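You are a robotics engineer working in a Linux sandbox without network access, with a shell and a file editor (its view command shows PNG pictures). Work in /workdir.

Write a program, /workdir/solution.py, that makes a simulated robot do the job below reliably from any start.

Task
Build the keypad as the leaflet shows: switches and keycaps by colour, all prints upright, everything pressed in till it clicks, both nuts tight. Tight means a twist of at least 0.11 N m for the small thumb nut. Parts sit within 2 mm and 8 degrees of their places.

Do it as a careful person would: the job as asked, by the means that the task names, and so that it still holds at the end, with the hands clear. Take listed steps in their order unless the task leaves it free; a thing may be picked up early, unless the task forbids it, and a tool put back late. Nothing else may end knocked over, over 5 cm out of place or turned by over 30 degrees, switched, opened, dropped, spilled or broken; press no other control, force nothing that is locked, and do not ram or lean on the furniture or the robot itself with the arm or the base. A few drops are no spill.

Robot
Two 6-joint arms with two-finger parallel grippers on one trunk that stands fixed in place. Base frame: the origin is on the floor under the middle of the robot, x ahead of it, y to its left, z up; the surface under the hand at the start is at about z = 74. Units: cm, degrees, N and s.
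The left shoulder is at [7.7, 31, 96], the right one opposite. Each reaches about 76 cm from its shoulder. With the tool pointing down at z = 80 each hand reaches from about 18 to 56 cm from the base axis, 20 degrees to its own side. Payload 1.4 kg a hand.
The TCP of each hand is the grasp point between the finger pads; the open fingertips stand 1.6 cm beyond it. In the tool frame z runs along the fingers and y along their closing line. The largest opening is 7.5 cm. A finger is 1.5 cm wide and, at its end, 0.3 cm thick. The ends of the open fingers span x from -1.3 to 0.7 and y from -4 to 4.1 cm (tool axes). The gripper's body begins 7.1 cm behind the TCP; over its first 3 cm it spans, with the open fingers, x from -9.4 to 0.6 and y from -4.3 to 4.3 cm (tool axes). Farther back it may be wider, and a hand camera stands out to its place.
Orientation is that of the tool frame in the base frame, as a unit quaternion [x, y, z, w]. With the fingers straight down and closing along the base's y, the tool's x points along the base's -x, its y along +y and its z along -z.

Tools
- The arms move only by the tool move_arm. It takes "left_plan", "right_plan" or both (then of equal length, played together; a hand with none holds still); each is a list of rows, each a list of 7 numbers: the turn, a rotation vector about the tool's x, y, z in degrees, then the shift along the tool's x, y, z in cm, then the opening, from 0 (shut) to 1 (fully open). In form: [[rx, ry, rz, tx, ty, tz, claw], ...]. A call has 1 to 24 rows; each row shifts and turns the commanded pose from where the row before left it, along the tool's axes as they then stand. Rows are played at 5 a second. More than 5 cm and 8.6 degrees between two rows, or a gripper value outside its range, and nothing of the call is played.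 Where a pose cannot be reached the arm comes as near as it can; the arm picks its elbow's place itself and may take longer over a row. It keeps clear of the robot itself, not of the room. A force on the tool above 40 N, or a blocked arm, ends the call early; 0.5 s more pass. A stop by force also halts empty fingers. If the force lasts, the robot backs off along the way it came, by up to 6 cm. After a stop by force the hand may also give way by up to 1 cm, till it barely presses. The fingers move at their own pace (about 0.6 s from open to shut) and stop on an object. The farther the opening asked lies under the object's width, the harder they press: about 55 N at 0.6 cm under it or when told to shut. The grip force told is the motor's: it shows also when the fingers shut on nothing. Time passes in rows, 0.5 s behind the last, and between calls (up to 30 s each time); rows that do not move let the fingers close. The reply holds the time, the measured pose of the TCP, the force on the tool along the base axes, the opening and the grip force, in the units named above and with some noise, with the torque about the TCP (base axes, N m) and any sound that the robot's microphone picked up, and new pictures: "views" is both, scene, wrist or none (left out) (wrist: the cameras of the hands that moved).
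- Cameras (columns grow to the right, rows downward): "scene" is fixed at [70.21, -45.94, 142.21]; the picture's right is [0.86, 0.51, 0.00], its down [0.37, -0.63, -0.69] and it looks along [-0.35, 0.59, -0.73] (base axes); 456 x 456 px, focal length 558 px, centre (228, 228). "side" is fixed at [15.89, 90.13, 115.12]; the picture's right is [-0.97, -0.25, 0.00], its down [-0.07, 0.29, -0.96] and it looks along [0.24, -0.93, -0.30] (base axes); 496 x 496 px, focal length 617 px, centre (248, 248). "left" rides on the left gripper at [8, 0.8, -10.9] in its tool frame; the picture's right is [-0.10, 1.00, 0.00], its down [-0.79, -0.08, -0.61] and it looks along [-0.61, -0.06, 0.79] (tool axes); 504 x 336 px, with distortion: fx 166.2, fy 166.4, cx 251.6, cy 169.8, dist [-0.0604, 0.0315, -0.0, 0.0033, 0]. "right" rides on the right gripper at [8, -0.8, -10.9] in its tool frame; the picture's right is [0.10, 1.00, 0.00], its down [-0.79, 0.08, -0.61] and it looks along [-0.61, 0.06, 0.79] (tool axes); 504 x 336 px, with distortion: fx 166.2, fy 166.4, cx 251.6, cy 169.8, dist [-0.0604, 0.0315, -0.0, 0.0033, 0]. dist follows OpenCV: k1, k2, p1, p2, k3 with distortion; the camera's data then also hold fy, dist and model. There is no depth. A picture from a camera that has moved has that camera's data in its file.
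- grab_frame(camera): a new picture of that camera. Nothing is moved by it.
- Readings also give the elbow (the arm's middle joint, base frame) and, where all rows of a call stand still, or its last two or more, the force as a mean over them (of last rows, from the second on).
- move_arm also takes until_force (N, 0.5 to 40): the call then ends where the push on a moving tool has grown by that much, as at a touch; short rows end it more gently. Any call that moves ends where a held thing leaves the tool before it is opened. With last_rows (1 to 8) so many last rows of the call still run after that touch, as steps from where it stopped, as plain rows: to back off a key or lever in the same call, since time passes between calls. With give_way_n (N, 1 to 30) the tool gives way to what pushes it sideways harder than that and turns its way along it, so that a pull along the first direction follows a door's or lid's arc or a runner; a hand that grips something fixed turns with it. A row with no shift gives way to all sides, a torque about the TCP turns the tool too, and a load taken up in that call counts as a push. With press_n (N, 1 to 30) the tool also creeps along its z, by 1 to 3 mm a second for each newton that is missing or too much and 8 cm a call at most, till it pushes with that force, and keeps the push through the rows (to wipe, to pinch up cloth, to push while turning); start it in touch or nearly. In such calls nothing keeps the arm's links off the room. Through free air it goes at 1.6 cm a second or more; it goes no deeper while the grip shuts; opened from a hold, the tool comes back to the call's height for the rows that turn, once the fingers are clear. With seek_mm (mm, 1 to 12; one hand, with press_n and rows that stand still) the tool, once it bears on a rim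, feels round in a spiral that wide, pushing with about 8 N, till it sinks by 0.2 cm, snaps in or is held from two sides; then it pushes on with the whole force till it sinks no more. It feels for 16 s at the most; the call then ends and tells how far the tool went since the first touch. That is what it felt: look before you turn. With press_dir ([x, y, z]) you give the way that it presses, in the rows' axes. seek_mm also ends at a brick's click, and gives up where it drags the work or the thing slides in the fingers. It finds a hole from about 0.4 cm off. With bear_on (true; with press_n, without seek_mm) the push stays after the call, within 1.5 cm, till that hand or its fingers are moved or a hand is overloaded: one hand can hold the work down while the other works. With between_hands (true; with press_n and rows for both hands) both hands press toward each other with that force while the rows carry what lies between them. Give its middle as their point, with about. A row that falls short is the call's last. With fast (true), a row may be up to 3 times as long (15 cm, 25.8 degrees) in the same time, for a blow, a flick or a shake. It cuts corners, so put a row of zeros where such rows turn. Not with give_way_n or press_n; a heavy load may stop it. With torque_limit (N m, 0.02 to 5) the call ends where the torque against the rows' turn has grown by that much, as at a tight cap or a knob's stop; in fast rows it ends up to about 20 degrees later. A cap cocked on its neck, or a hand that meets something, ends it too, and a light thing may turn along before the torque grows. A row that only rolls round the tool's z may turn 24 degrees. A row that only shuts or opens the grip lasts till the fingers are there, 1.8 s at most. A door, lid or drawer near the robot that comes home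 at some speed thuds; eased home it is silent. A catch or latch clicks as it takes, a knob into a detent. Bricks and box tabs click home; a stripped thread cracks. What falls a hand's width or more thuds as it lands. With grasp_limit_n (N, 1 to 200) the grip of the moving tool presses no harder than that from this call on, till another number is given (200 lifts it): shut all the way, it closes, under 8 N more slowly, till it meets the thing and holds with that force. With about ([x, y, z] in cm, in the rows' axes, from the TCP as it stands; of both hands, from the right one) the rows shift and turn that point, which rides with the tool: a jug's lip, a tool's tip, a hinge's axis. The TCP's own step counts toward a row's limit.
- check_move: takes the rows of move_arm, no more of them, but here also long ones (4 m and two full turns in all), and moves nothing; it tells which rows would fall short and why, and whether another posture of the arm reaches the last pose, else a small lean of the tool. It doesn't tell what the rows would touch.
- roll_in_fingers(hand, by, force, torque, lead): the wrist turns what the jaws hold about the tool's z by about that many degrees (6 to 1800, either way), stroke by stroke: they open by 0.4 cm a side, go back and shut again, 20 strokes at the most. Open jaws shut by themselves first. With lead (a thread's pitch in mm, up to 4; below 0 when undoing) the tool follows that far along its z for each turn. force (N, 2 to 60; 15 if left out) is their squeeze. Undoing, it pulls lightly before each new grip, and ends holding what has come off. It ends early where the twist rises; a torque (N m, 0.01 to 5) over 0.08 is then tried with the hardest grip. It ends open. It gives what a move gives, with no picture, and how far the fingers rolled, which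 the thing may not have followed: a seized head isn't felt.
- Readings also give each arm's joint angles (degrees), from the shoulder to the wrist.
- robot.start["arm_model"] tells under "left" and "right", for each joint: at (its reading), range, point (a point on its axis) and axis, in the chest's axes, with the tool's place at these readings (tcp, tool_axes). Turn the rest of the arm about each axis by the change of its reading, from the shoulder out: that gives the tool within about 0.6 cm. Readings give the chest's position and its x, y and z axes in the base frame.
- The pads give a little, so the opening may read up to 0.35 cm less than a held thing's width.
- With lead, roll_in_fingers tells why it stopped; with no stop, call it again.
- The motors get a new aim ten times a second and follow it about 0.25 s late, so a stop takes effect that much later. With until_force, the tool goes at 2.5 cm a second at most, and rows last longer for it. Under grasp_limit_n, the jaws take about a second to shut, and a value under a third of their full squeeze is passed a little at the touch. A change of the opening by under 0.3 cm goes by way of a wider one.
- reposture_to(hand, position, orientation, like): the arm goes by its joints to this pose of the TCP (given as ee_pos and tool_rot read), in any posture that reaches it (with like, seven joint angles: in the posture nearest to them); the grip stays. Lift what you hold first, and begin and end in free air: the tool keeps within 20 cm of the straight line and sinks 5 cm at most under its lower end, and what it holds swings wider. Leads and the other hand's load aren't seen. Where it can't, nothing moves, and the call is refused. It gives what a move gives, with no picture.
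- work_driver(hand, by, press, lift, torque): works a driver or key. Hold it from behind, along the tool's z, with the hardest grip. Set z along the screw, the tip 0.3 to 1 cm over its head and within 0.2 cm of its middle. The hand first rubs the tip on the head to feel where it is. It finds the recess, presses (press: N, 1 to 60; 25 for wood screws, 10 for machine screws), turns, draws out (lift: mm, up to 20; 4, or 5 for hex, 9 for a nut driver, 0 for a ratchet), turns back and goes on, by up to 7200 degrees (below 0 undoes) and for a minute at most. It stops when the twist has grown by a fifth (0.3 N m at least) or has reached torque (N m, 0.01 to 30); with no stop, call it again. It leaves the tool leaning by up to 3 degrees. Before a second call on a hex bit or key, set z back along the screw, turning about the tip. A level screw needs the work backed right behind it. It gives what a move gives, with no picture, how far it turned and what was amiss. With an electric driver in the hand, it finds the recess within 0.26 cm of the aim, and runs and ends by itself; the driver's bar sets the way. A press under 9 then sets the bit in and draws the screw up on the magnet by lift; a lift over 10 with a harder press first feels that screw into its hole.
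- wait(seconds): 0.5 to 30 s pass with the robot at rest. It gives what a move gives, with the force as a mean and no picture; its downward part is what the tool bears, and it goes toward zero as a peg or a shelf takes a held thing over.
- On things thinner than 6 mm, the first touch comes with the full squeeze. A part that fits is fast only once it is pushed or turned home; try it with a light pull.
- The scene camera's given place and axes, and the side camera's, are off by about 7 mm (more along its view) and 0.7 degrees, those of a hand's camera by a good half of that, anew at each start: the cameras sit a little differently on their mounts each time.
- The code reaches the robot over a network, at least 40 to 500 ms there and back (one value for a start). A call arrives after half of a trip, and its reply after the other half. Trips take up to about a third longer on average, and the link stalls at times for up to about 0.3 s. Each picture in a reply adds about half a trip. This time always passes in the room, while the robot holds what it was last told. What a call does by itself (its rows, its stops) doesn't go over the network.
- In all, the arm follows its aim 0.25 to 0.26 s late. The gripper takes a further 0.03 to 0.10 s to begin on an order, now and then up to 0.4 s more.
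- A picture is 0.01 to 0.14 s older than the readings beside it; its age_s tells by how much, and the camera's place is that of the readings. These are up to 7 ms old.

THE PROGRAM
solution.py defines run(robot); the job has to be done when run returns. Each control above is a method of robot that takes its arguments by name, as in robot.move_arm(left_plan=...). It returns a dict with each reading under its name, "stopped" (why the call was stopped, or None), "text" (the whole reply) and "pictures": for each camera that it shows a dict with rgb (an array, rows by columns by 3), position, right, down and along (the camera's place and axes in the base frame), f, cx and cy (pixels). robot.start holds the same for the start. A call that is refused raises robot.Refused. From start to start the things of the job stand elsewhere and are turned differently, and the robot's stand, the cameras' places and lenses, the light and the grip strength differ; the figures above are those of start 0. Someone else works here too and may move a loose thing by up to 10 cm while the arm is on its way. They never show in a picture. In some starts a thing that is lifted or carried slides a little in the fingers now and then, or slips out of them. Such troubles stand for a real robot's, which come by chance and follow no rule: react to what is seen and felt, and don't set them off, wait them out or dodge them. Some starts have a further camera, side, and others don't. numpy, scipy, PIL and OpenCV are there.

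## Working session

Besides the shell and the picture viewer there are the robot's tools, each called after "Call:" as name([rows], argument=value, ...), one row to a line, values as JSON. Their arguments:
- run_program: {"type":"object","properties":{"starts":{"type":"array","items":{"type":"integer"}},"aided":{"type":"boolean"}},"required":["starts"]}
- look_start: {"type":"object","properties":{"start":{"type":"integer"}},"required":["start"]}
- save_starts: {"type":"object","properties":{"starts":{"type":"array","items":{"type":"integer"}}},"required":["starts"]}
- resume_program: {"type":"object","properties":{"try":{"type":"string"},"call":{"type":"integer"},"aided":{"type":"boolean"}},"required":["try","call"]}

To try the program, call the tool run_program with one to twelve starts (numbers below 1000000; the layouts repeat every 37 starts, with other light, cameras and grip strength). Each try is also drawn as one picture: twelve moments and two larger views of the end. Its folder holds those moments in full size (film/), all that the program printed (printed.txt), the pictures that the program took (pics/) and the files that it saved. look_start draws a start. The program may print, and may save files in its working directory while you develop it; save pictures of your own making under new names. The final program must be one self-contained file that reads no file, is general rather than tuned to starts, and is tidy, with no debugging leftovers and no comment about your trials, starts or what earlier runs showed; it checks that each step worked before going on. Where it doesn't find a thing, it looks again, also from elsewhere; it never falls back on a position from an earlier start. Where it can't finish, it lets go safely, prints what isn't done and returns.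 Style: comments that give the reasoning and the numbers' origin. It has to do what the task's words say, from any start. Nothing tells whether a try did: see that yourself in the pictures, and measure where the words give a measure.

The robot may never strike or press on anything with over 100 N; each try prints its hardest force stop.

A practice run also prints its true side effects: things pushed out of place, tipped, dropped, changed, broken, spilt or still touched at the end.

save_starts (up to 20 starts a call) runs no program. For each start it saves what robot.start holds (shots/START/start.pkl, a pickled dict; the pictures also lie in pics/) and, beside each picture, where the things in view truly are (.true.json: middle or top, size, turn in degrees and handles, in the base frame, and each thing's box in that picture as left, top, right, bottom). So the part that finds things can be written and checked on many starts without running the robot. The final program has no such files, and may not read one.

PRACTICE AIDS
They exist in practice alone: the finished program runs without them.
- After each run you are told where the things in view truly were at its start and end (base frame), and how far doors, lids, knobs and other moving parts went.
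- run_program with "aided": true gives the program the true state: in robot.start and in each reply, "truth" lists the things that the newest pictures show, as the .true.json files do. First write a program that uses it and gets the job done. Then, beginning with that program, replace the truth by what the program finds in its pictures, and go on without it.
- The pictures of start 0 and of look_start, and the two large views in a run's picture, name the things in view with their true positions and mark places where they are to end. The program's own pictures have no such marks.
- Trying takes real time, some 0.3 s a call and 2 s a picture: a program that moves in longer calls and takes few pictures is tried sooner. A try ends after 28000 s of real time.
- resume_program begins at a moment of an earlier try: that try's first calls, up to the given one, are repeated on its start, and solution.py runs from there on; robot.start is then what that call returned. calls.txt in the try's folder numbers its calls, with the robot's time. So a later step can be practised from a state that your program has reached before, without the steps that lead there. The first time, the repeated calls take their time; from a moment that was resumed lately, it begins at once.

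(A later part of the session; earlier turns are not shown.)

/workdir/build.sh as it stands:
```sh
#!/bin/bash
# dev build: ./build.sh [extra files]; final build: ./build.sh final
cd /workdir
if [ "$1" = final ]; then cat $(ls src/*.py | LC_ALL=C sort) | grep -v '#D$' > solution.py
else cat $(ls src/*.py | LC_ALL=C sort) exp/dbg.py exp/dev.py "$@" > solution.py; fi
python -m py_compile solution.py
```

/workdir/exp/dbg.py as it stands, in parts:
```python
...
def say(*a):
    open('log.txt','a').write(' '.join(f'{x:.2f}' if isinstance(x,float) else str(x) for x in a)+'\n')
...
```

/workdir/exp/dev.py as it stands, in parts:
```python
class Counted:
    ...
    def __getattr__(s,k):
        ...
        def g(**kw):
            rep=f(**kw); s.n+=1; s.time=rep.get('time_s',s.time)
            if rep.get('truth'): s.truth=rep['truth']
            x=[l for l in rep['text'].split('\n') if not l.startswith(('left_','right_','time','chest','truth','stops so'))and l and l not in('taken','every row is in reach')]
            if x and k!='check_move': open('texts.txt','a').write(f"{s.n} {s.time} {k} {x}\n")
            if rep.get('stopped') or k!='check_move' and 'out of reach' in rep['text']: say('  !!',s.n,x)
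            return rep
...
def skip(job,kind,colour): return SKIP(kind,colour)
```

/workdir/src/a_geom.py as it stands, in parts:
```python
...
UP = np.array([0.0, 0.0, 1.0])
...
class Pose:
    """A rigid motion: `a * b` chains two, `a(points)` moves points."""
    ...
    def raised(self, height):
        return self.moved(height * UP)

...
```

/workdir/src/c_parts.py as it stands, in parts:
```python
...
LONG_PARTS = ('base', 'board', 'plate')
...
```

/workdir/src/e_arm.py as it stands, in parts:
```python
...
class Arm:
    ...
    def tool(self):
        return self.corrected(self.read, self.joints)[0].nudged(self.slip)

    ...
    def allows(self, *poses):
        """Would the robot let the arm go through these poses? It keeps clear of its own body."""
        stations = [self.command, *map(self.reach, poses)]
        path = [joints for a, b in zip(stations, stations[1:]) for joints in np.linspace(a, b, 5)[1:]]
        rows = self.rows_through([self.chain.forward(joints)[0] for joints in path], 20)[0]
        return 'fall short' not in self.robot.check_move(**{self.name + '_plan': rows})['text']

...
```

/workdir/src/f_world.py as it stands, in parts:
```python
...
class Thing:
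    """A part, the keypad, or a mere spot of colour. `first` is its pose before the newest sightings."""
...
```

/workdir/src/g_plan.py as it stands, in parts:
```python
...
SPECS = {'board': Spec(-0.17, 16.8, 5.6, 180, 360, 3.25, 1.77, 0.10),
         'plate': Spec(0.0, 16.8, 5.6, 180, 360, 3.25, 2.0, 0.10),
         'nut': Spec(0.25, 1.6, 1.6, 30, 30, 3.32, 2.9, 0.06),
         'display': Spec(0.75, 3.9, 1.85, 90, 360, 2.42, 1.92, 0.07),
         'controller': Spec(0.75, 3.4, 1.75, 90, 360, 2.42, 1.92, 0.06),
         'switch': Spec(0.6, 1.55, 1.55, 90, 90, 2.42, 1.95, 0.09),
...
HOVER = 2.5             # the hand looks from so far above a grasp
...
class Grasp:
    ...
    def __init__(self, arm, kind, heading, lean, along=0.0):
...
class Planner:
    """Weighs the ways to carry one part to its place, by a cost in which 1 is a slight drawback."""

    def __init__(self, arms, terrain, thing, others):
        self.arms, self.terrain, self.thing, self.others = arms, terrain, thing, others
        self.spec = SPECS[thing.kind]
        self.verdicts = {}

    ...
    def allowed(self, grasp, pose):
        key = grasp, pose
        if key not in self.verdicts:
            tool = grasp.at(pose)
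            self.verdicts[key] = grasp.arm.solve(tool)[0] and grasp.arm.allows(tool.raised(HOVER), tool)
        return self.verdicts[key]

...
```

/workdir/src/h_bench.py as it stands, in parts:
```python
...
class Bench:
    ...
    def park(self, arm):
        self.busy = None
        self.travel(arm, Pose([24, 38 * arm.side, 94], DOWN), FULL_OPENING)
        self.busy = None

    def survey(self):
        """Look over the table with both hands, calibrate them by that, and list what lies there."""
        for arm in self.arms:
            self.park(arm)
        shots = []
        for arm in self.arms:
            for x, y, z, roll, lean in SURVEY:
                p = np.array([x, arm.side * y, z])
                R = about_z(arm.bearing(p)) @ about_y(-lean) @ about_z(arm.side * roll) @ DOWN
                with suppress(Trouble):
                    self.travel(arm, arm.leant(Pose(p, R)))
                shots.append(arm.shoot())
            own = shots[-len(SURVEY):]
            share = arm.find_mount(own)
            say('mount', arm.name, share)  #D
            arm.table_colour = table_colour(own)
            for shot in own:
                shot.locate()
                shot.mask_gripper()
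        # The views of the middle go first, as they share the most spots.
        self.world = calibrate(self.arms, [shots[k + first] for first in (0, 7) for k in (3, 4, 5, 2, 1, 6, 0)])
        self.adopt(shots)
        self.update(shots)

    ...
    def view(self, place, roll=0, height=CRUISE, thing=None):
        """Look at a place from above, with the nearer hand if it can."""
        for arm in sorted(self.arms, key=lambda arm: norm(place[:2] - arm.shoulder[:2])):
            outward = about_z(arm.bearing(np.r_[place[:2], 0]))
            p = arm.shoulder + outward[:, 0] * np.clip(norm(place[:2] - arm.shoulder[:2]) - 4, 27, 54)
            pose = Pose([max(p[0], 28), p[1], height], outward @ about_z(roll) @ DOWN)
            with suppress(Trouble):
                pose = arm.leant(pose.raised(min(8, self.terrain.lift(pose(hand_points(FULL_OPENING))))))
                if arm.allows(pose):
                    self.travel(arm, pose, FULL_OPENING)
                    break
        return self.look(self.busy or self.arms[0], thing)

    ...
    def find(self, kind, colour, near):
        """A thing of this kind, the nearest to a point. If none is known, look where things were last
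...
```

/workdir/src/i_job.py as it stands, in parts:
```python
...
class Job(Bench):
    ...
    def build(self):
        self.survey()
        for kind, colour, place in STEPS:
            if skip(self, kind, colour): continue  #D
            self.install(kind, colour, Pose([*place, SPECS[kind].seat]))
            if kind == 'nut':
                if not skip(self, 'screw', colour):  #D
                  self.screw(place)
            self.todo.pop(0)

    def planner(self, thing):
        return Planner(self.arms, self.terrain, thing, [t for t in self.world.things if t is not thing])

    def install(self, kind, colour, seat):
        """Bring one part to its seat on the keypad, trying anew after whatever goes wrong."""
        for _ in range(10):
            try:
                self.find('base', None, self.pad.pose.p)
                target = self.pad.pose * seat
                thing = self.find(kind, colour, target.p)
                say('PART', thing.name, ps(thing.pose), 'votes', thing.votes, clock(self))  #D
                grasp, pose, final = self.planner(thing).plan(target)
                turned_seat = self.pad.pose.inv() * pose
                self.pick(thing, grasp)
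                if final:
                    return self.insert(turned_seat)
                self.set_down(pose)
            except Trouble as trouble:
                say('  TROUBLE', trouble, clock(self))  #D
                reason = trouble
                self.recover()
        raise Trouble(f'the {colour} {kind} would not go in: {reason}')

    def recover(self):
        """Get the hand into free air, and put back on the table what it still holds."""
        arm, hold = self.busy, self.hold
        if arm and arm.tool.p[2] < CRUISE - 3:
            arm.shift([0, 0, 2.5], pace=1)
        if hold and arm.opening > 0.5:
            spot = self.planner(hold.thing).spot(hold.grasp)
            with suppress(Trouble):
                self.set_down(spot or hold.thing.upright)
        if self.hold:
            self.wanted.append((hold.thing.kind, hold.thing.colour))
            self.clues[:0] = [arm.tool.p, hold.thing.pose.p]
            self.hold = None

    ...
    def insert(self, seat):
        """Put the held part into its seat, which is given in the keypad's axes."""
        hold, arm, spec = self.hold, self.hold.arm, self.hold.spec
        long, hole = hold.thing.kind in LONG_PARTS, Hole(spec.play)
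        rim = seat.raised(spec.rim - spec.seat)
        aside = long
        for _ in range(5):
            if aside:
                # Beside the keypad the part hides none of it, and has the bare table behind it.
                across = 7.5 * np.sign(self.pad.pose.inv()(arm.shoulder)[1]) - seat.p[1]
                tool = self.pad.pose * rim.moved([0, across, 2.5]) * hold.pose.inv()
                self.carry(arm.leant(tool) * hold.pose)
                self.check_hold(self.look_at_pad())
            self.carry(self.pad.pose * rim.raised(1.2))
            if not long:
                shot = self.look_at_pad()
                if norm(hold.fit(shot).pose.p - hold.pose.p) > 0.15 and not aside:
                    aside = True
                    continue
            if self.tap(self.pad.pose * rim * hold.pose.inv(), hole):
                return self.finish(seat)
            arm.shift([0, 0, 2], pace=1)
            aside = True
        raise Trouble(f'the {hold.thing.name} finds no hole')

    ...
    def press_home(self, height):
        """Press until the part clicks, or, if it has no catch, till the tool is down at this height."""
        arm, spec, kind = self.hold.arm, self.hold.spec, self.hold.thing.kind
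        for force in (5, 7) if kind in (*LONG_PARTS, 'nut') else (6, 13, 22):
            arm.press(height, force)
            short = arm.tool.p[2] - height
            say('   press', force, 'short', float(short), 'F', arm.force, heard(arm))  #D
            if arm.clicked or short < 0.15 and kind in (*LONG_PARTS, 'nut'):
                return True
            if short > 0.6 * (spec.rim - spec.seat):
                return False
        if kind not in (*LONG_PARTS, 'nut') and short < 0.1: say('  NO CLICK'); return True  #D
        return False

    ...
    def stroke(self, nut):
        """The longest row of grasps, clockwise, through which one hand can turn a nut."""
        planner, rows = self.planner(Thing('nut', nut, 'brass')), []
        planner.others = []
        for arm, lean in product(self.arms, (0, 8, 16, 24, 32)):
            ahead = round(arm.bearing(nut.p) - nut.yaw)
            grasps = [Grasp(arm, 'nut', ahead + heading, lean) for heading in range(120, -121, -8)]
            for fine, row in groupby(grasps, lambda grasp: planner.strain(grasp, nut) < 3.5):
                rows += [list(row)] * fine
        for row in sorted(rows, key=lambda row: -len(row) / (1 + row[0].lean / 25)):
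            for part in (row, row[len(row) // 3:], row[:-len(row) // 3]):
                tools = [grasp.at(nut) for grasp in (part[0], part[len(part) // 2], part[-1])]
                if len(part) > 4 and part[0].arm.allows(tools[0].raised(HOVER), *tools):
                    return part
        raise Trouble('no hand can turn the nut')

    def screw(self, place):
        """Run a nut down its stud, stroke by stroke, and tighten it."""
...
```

```bash
cd /workdir/runs/021_start15; cat log.txt | cut -c1-220; cat texts.txt | cut -c1-200 | head -20
```

```text
mount left 1.00
mount right 1.00
  adopt plate [29.38 -13.00 75.41 yaw -95.4 tilt 0.5]
  adopt board [27.78 7.27 75.21 yaw -80.9 tilt 0.4]
  adopt base [41.09 -2.36 74.20 yaw -89.8 tilt 0.0]
  missing []
PART board [28.06 7.22 75.24 yaw -80.8 tilt 0.4] votes [0.] [n 33 t 57 real 81 cpu 11]
  plan board cost 4.91 left 0 8 0 direct
  lowered 2 [ 0.06  0.11 -0.05] [0.01 0.06 0.04]
  grip 5.47  off [ 0.05  0.01 -0.05] F [-0.7  0.4 -0.1]
  in hand  0.91 0.91 152 [-0.22  0.1   0.1 ] [-0.02 -0.01  0.03]
  pad [41.40 -2.33 74.04 yaw -90.2 tilt 0.1] (0.71, 92) slip [0.49 0.1  0.18] [-0.    0.08 -0.  ] [n 47 t 85 real 115 cpu 13]
  in hand  0.92 0.74 153 [-0.1   0.06  0.11] [ 0.01  0.   -0.01]
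   tap aim [0. 0.] at [0.01 0.02 0.06] rot [ 0.13 -0.22 -0.2 ] F 2.30 
   tap aim [-0.02 -0.05] at [-0.1   0.05 -0.69] rot [0.31 0.29 0.01] F 0.10 
   press 5 short 0.22 F [ 0.1 -1.6  7.9] 
   press 7 short 0.19 F [-0.4 -0.6  8.1] 
   tap aim [ 0.   -0.08] at [-0.09 -0.03 -0.77] rot [0.24 0.37 0.  ] F -1.00 
   tap aim [ 0.05 -0.05] at [-0.06 -0.01 -0.58] rot [0.24 0.37 0.08] F -0.40 
   tap aim [ 0.08 -0.05] at [-0.07 -0.06 -0.39] rot [-0.02  0.13  0.02] F -0.40 
   tap aim [ 0.1  -0.02] at [-0.03  0.08 -0.67] rot [0.07 0.22 0.17] F -0.10 
   tap aim [ 0.1  -0.05] at [-0.    0.09 -0.49] rot [-0.01  0.29  0.01] F -0.30 
   tap aim [ 0.1  -0.05] at [-0.12 -0.02 -0.72] rot [0.23 0.37 0.  ] F -0.90 
   tap aim [ 0.1  -0.05] at [-0.07 -0.04 -0.78] rot [ 0.16  0.45 -0.  ] F 0.40 
   tap aim [ 0.1  -0.05] at [ 0.02  0.01 -0.54] rot [0.08 0.21 0.09] F 0.60 
   tap aim [ 0.1  -0.08] at [-0.03 -0.01 -0.9 ] rot [ 0.09  0.37 -0.08] F 0.00 
   tap aim [ 0.1  -0.08] at [ 0.04  0.04 -0.7 ] rot [-0.09  0.21  0.01] F -0.30 
  pad [41.37 -2.36 74.04 yaw -90.2 tilt 0.1] (0.65, 72) slip [ 0.27  0.08 -0.04] [-0.04  0.02 -0.06] [n 68 t 118 real 169 cpu 13]
  in hand  0.93 0.93 156 [-0.12  0.33 -0.01] [ 0.   -0.    0.01]
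   tap aim [ 0.1 -0.1] at [ 0.06 -0.14 -0.06] rot [-0.13  0.01 -0.21] F 2.30 
   tap aim [0.15 0.  ] at [ 0.01 -0.03 -0.07] rot [ 0.11  0.1  -0.06] F 2.40 
   tap aim [0.15 0.  ] at [ 0.05  0.02 -0.08] rot [ 0.03 -0.13  0.12] F 3.20 
   tap aim [0.17 0.  ] at [ 0.04  0.   -0.1 ] rot [0.12 0.12 0.19] F 2.30 
   tap aim [0.17 0.  ] at [ 0.09  0.01 -0.07] rot [-0.04  0.09 -0.22] F 2.90 
   tap aim [0.13 0.15] at [ 0.09  0.05 -0.1 ] rot [-0.05 -0.06 -0.05] F 3.20 
   tap aim [ 0.17 -0.08] at [ 0.12 -0.02 -0.08] rot [-0.12  0.02 -0.05] F 2.70 
   tap aim [0.05 0.2 ] at [ 0.08  0.08 -0.13] rot [-0.04  0.09 -0.22] F 2.00 
   tap aim [-0.05 -0.2 ] at [-0.01 -0.19 -0.06] rot [-0.21 -0.03  0.28] F 3.80 
   tap aim [-0.02  0.2 ] at [-0.13  0.12 -0.64] rot [0.13 0.28 0.09] F -0.50 
   press 5 short 0.13 F [-0.8 -0.5  4.8] 
  IN board left residual tool axes [ 0.04 -0.15 -0.14] pad axes [-0.06 -0.15  0.14] [0.07 0.38 0.09] [n 83 t 142 real 207 cpu 13]
  level 0.90 [ 0.29 -0.35 -0.06] [-0.04  0.04  0.01]
  TRUTH [('keypad circuit board', [-0.1, 0.0], 1.8, 0, 0)] base [41.  -2.2] -90
PART plate [29.62 -12.89 75.27 yaw -95.3 tilt 0.0] votes [0.] [n 88 t 147 real 217 cpu 13]
  plan plate cost 4.16 left 0 16 0 direct
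  lowered 0 [-0.11 -0.4  -0.01] [ 0.1  -0.04  0.08]
  grip 5.51  off [-0.05  0.11 -0.07] F [-0.9  0.3  0.4]
  in hand  0.94 0.94 343 [-0.58 -0.18  0.15] [-0.05 -0.01  0.06]
  pad [41.33 -2.32 74.04 yaw -90.2 tilt 0.1] (0.86, 213) slip [ 0.04  0.   -0.15] [-0.04 -0.05 -0.04] [n 100 t 160 real 237 cpu 15]
  in hand  0.80 0.81 292 [-0.1  -0.02  0.05] [-0. -0.  0.]
   tap aim [0. 0.] at [-0.04 -0.04 -0.46] rot [-0.05  0.35 -0.01] F -0.70 
   press 5 short -0.16 F [-0.1 -0.1  3. ] 
  IN plate left residual tool axes [ 0.03 -0.15  0.16] pad axes [ 0.01 -0.15 -0.16] [ 0.05  0.45 -0.02] [n 106 t 169 real 252 cpu 15]
  level 0.92 [0.23 0.22 0.56] [-0.01 -0.01 -0.02]
  TRUTH [('switch plate', [-0.1, 0.0], 2.0, 0, 0)] base [41.  -2.2] -90
PART display [56.45 -8.44 73.98 yaw 72.5 tilt 0.1] votes [1.26 0.03] [n 111 t 174 real 261 cpu 15]
  plan display cost 4.34 right 0 32 0 ('via', 'left', 0, 0, 0)
  plan display cost 4.34 right 0 32 0 ('via', 'left', 0, 8, 0)
  plan display cost 4.34 right 0 32 0 ('via', 'left', 90, 8, 0)
  plan display cost 4.37 right 0 24 0 ('via', 'left', 0, 0, 0)
  TROUBLE no hand can bring the display to its place [n 165 t 174 real 290 cpu 18]
PART display [56.45 -8.44 73.98 yaw 72.5 tilt 0.1] votes [1.26 0.03] [n 166 t 187 real 291 cpu 18]
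  plan display cost 4.34 right 0 32 0 ('via', 'left', 0, 0, 0)
  plan display cost 4.34 right 0 32 0 ('via', 'left', 0, 8, 0)
  plan display cost 4.34 right 0 32 0 ('via', 'left', 90, 8, 0)
  plan display cost 4.37 right 0 24 0 ('via', 'left', 0, 0, 0)
  TROUBLE no hand can bring the display to its place [n 220 t 187 real 327 cpu 20]
PART display [56.45 -8.44 73.98 yaw 72.5 tilt 0.1] votes [1.26 0.03] [n 220 t 187 real 327 cpu 20]
  plan display cost 4.34 right 0 32 0 ('via', 'left', 0, 0, 0)
  plan display cost 4.34 right 0 32 0 ('via', 'left', 0, 8, 0)
  plan display cost 4.34 right 0 32 0 ('via', 'left', 90, 8, 0)
  plan display cost 4.37 right 0 24 0 ('via', 'left', 0, 0, 0)
  TROUBLE no hand can bring the display to its place [n 274 t 187 real 359 cpu 23]
PART display [56.45 -8.44 73.98 yaw 72.5 tilt 0.1] votes [1.26 0.03] [n 274 t 187 real 359 cpu 23]
  plan display cost 4.34 right 0 32 0 ('via', 'left', 0, 0, 0)
  plan display cost 4.34 right 0 32 0 ('via', 'left', 0, 8, 0)
  plan display cost 4.34 right 0 32 0 ('via', 'left', 90, 8, 0)
  plan display cost 4.37 right 0 24 0 ('via', 'left', 0, 0, 0)
  TROUBLE no hand can bring the display to its place [n 328 t 187 real 391 cpu 26]
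PART display [56.45 -8.44 73.98 yaw 72.5 tilt 0.1] votes [1.26 0.03] [n 328 t 187 real 391 cpu 26]
  plan display cost 4.34 right 0 32 0 ('via', 'left', 0, 0, 0)
  plan display cost 4.34 right 0 32 0 ('via', 'left', 0, 8, 0)
  plan display cost 4.34 right 0 32 0 ('via', 'left', 90, 8, 0)
  plan display cost 4.37 right 0 24 0 ('via', 'left', 0, 0, 0)
  TROUBLE no hand can bring the display to its place [n 382 t 187 real 424 cpu 29]
PART display [56.45 -8.44 73.98 yaw 72.5 tilt 0.1] votes [1.26 0.03] [n 382 t 187 real 424 cpu 29]
  plan display cost 4.34 right 0 32 0 ('via', 'left', 0, 0, 0)
  plan display cost 4.34 right 0 32 0 ('via', 'left', 0, 8, 0)
  plan display cost 4.34 right 0 32 0 ('via', 'left', 90, 8, 0)
  plan display cost 4.37 right 0 24 0 ('via', 'left', 0, 0, 0)
  TROUBLE no hand can bring the display to its place [n 436 t 187 real 457 cpu 31]
PART display [56.45 -8.44 73.98 yaw 72.5 tilt 0.1] votes [1.26 0.03] [n 436 t 187 real 457 cpu 31]
  plan display cost 4.34 right 0 32 0 ('via', 'left', 0, 0, 0)
  plan display cost 4.34 right 0 32 0 ('via', 'left', 0, 8, 0)
  plan display cost 4.34 right 0 32 0 ('via', 'left', 90, 8, 0)
  plan display cost 4.37 right 0 24 0 ('via', 'left', 0, 0, 0)
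  TROUBLE no hand can bring the display to its place [n 490 t 187 real 489 cpu 34]
PART display [56.45 -8.44 73.98 yaw 72.5 tilt 0.1] votes [1.26 0.03] [n 490 t 187 real 489 cpu 34]
  plan display cost 4.34 right 0 32 0 ('via', 'left', 0, 0, 0)
  plan display cost 4.34 right 0 32 0 ('via', 'left', 0, 8, 0)
  plan display cost 4.34 right 0 32 0 ('via', 'left', 90, 8, 0)
  plan display cost 4.37 right 0 24 0 ('via', 'left', 0, 0, 0)
  TROUBLE no hand can bring the display to its place [n 544 t 187 real 523 cpu 37]
PART display [56.45 -8.44 73.98 yaw 72.5 tilt 0.1] votes [1.26 0.03] [n 544 t 187 real 523 cpu 37]
  plan display cost 4.34 right 0 32 0 ('via', 'left', 0, 0, 0)
  plan display cost 4.34 right 0 32 0 ('via', 'left', 0, 8, 0)
  plan display cost 4.34 right 0 32 0 ('via', 'left', 90, 8, 0)
  plan display cost 4.37 right 0 24 0 ('via', 'left', 0, 0, 0)
  TROUBLE no hand can bring the display to its place [n 598 t 187 real 548 cpu 39]
PART display [56.45 -8.44 73.98 yaw 72.5 tilt 0.1] votes [1.26 0.03] [n 598 t 187 real 548 cpu 39]
  plan display cost 4.34 right 0 32 0 ('via', 'left', 0, 0, 0)
  plan display cost 4.34 right 0 32 0 ('via', 'left', 0, 8, 0)
  plan display cost 4.34 right 0 32 0 ('via', 'left', 90, 8, 0)
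  plan display cost 4.37 right 0 24 0 ('via', 'left', 0, 0, 0)
  TROUBLE no hand can bring the display to its place [n 652 t 187 real 571 cpu 42]
2 3.5 move_arm ["left joints allow a turn about the tool's z of: [100.0, -150.0]"]
4 6.7 move_arm ["right joints allow a turn about the tool's z of: [150.0, -100.0]"]
5 8.8 move_arm ["left joints allow a turn about the tool's z of: [120.0, -120.0]"]
6 9.6 move_arm ["left joints allow a turn about the tool's z of: [120.0, -120.0]"]
7 12.0 move_arm ["left joints allow a turn about the tool's z of: [190.0, -50.0]"]
8 12.8 move_arm ["left joints allow a turn about the tool's z of: [190.0, -50.0]"]
9 16.0 move_arm ["left joints allow a turn about the tool's z of: [40.0, -200.0]"]
10 16.9 move_arm ["left joints allow a turn about the tool's z of: [40.0, -200.0]"]
11 19.5 move_arm ["left joints allow a turn about the tool's z of: [120.0, -120.0]"]
12 20.3 move_arm ["left joints allow a turn about the tool's z of: [120.0, -120.0]"]
13 22.9 move_arm ["left joints allow a turn about the tool's z of: [190.0, -40.0]"]
14 23.8 move_arm ["left joints allow a turn about the tool's z of: [190.0, -40.0]"]
15 26.3 move_arm ["left joints allow a turn about the tool's z of: [100.0, -140.0]"]
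16 27.2 move_arm ["left joints allow a turn about the tool's z of: [100.0, -140.0]"]
17 29.4 move_arm ["left joints allow a turn about the tool's z of: [60.0, -180.0]"]
18 30.2 move_arm ["left joints allow a turn about the tool's z of: [60.0, -180.0]"]
19 33.2 move_arm ["left joints allow a turn about the tool's z of: [100.0, -150.0]"]
20 35.3 move_arm ["right joints allow a turn about the tool's z of: [120.0, -120.0]"]
21 36.2 move_arm ["right joints allow a turn about the tool's z of: [120.0, -120.0]"]
22 38.5 move_arm ["right joints allow a turn about the tool's z of: [50.0, -190.0]"]
```

View /workdir/runs/021_start15/film.png

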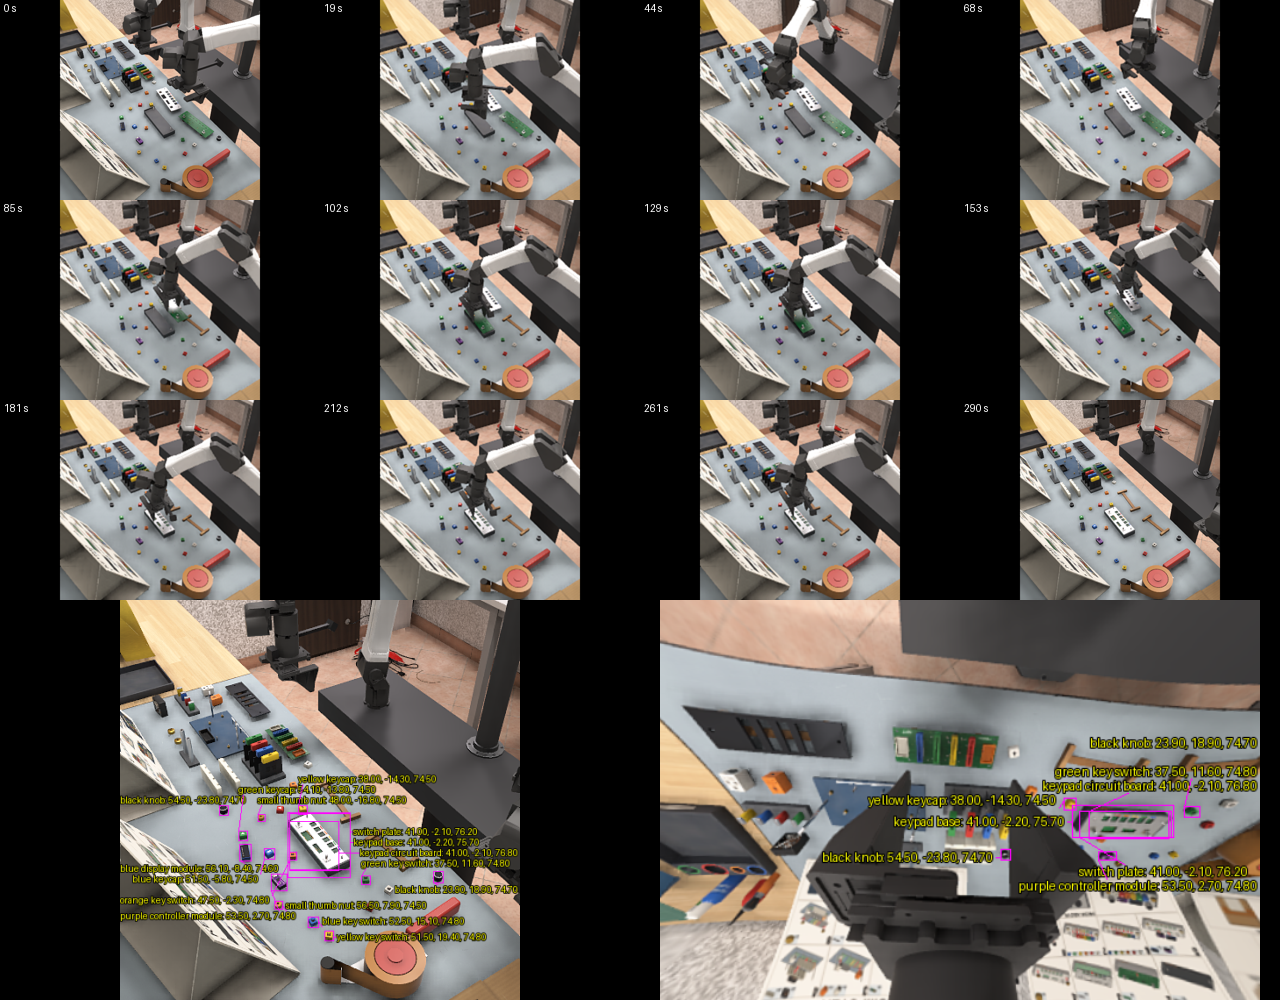

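```bash
cd /workdir; python - <<'E'
import re
def sub(f,a,b,n=1):
    s=open(f).read(); assert s.count(a)>=1,(f,a); open(f,'w').write(s.replace(a,b) if n==0 else s.replace(a,b,n))
sub('exp/dev.py',"and l and l not in('taken','every row is in reach')]","and l and l not in('taken','every row is in reach') and 'joints allow' not in l]")
sub('exp/dev.py',"if x and k!='check_move': open('texts.txt','a').write(f\"{s.n} {s.time} {k} {x}\\n\")","if x: open('texts.txt','a').write(f\"{s.n} {s.time} {k} {x}\"[:600]+'\\n')")
sub('src/g_plan.py','''    def __init__(self, arms, terrain, thing, others):
        self.arms, self.terrain, self.thing, self.others = arms, terrain, thing, others
''','''    def __init__(self, bench, thing):
        self.bench, self.arms, self.terrain, self.thing = bench, bench.arms, bench.terrain, thing
        self.others = [other for other in bench.world.things if other is not thing]
''')
sub('src/g_plan.py',"grasp.arm.allows(tool.raised(HOVER), tool)","self.bench.allows(grasp.arm, tool.raised(HOVER), tool)")
sub('src/h_bench.py','''    def survey(self):''','''    def allows(self, arm, *poses):
        """Can an arm go through these poses, once the other is out of its way?"""
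        if arm.allows(*poses):
            return True
        if self.busy in (None, arm):
            return False
        self.park(self.busy)
        return arm.allows(*poses)

    def survey(self):''')
sub('src/h_bench.py',"if arm.allows(pose):","if self.allows(arm, pose):")
sub('src/i_job.py','''    def planner(self, thing):
        return Planner(self.arms, self.terrain, thing, [t for t in self.world.things if t is not thing])

''','')
sub('src/i_job.py',"self.planner(thing)","Planner(self, thing)")
sub('src/i_job.py',"self.planner(hold.thing)","Planner(self, hold.thing)")
sub('src/i_job.py',"self.planner(Thing('nut', nut, 'brass'))","Planner(self, Thing('nut', nut, 'brass'))")
sub('src/i_job.py',"part[0].arm.allows(tools[0].raised(HOVER), *tools)","self.allows(part[0].arm, tools[0].raised(HOVER), *tools)")
sub('src/i_job.py',"if arm.clicked or short < 0.15 and kind in (*LONG_PARTS, 'nut'):","if arm.clicked or short < 0.3 * (spec.rim - spec.seat) and kind in (*LONG_PARTS, 'nut'):")
sub('src/i_job.py',"        for _ in range(10):\n            try:\n                self.find('base'","        for _ in range(5):\n            try:\n                self.find('base'")
sub('src/i_job.py',"            self.install(kind, colour, Pose([*place, SPECS[kind].seat]))\n","            self.attempt(kind, colour, place)\n")
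sub('src/i_job.py','''            if kind == 'nut':
                if not skip(self, 'screw', colour):  #D
                  self.screw(place)
            self.todo.pop(0)
''','''            self.todo.pop(0)

    def attempt(self, kind, colour, place):
        try:
            self.install(kind, colour, Pose([*place, SPECS[kind].seat]))
            if kind == 'nut' and not skip(self, 'screw', colour):
                self.screw(place)
        except (Trouble, NotFound) as trouble:
            say('GAVE UP', kind, colour, trouble)
            print('GAVE UP', kind, colour)
            if kind in LONG_PARTS: raise
''')
E
cat > exp/k1.py <<'E'
def SKIP(kind,colour):
    return kind in('screw',) or kind in('switch','cap') and colour not in('blue','green')
E
./build.sh exp/k1.py
```

```text
(no output)
```

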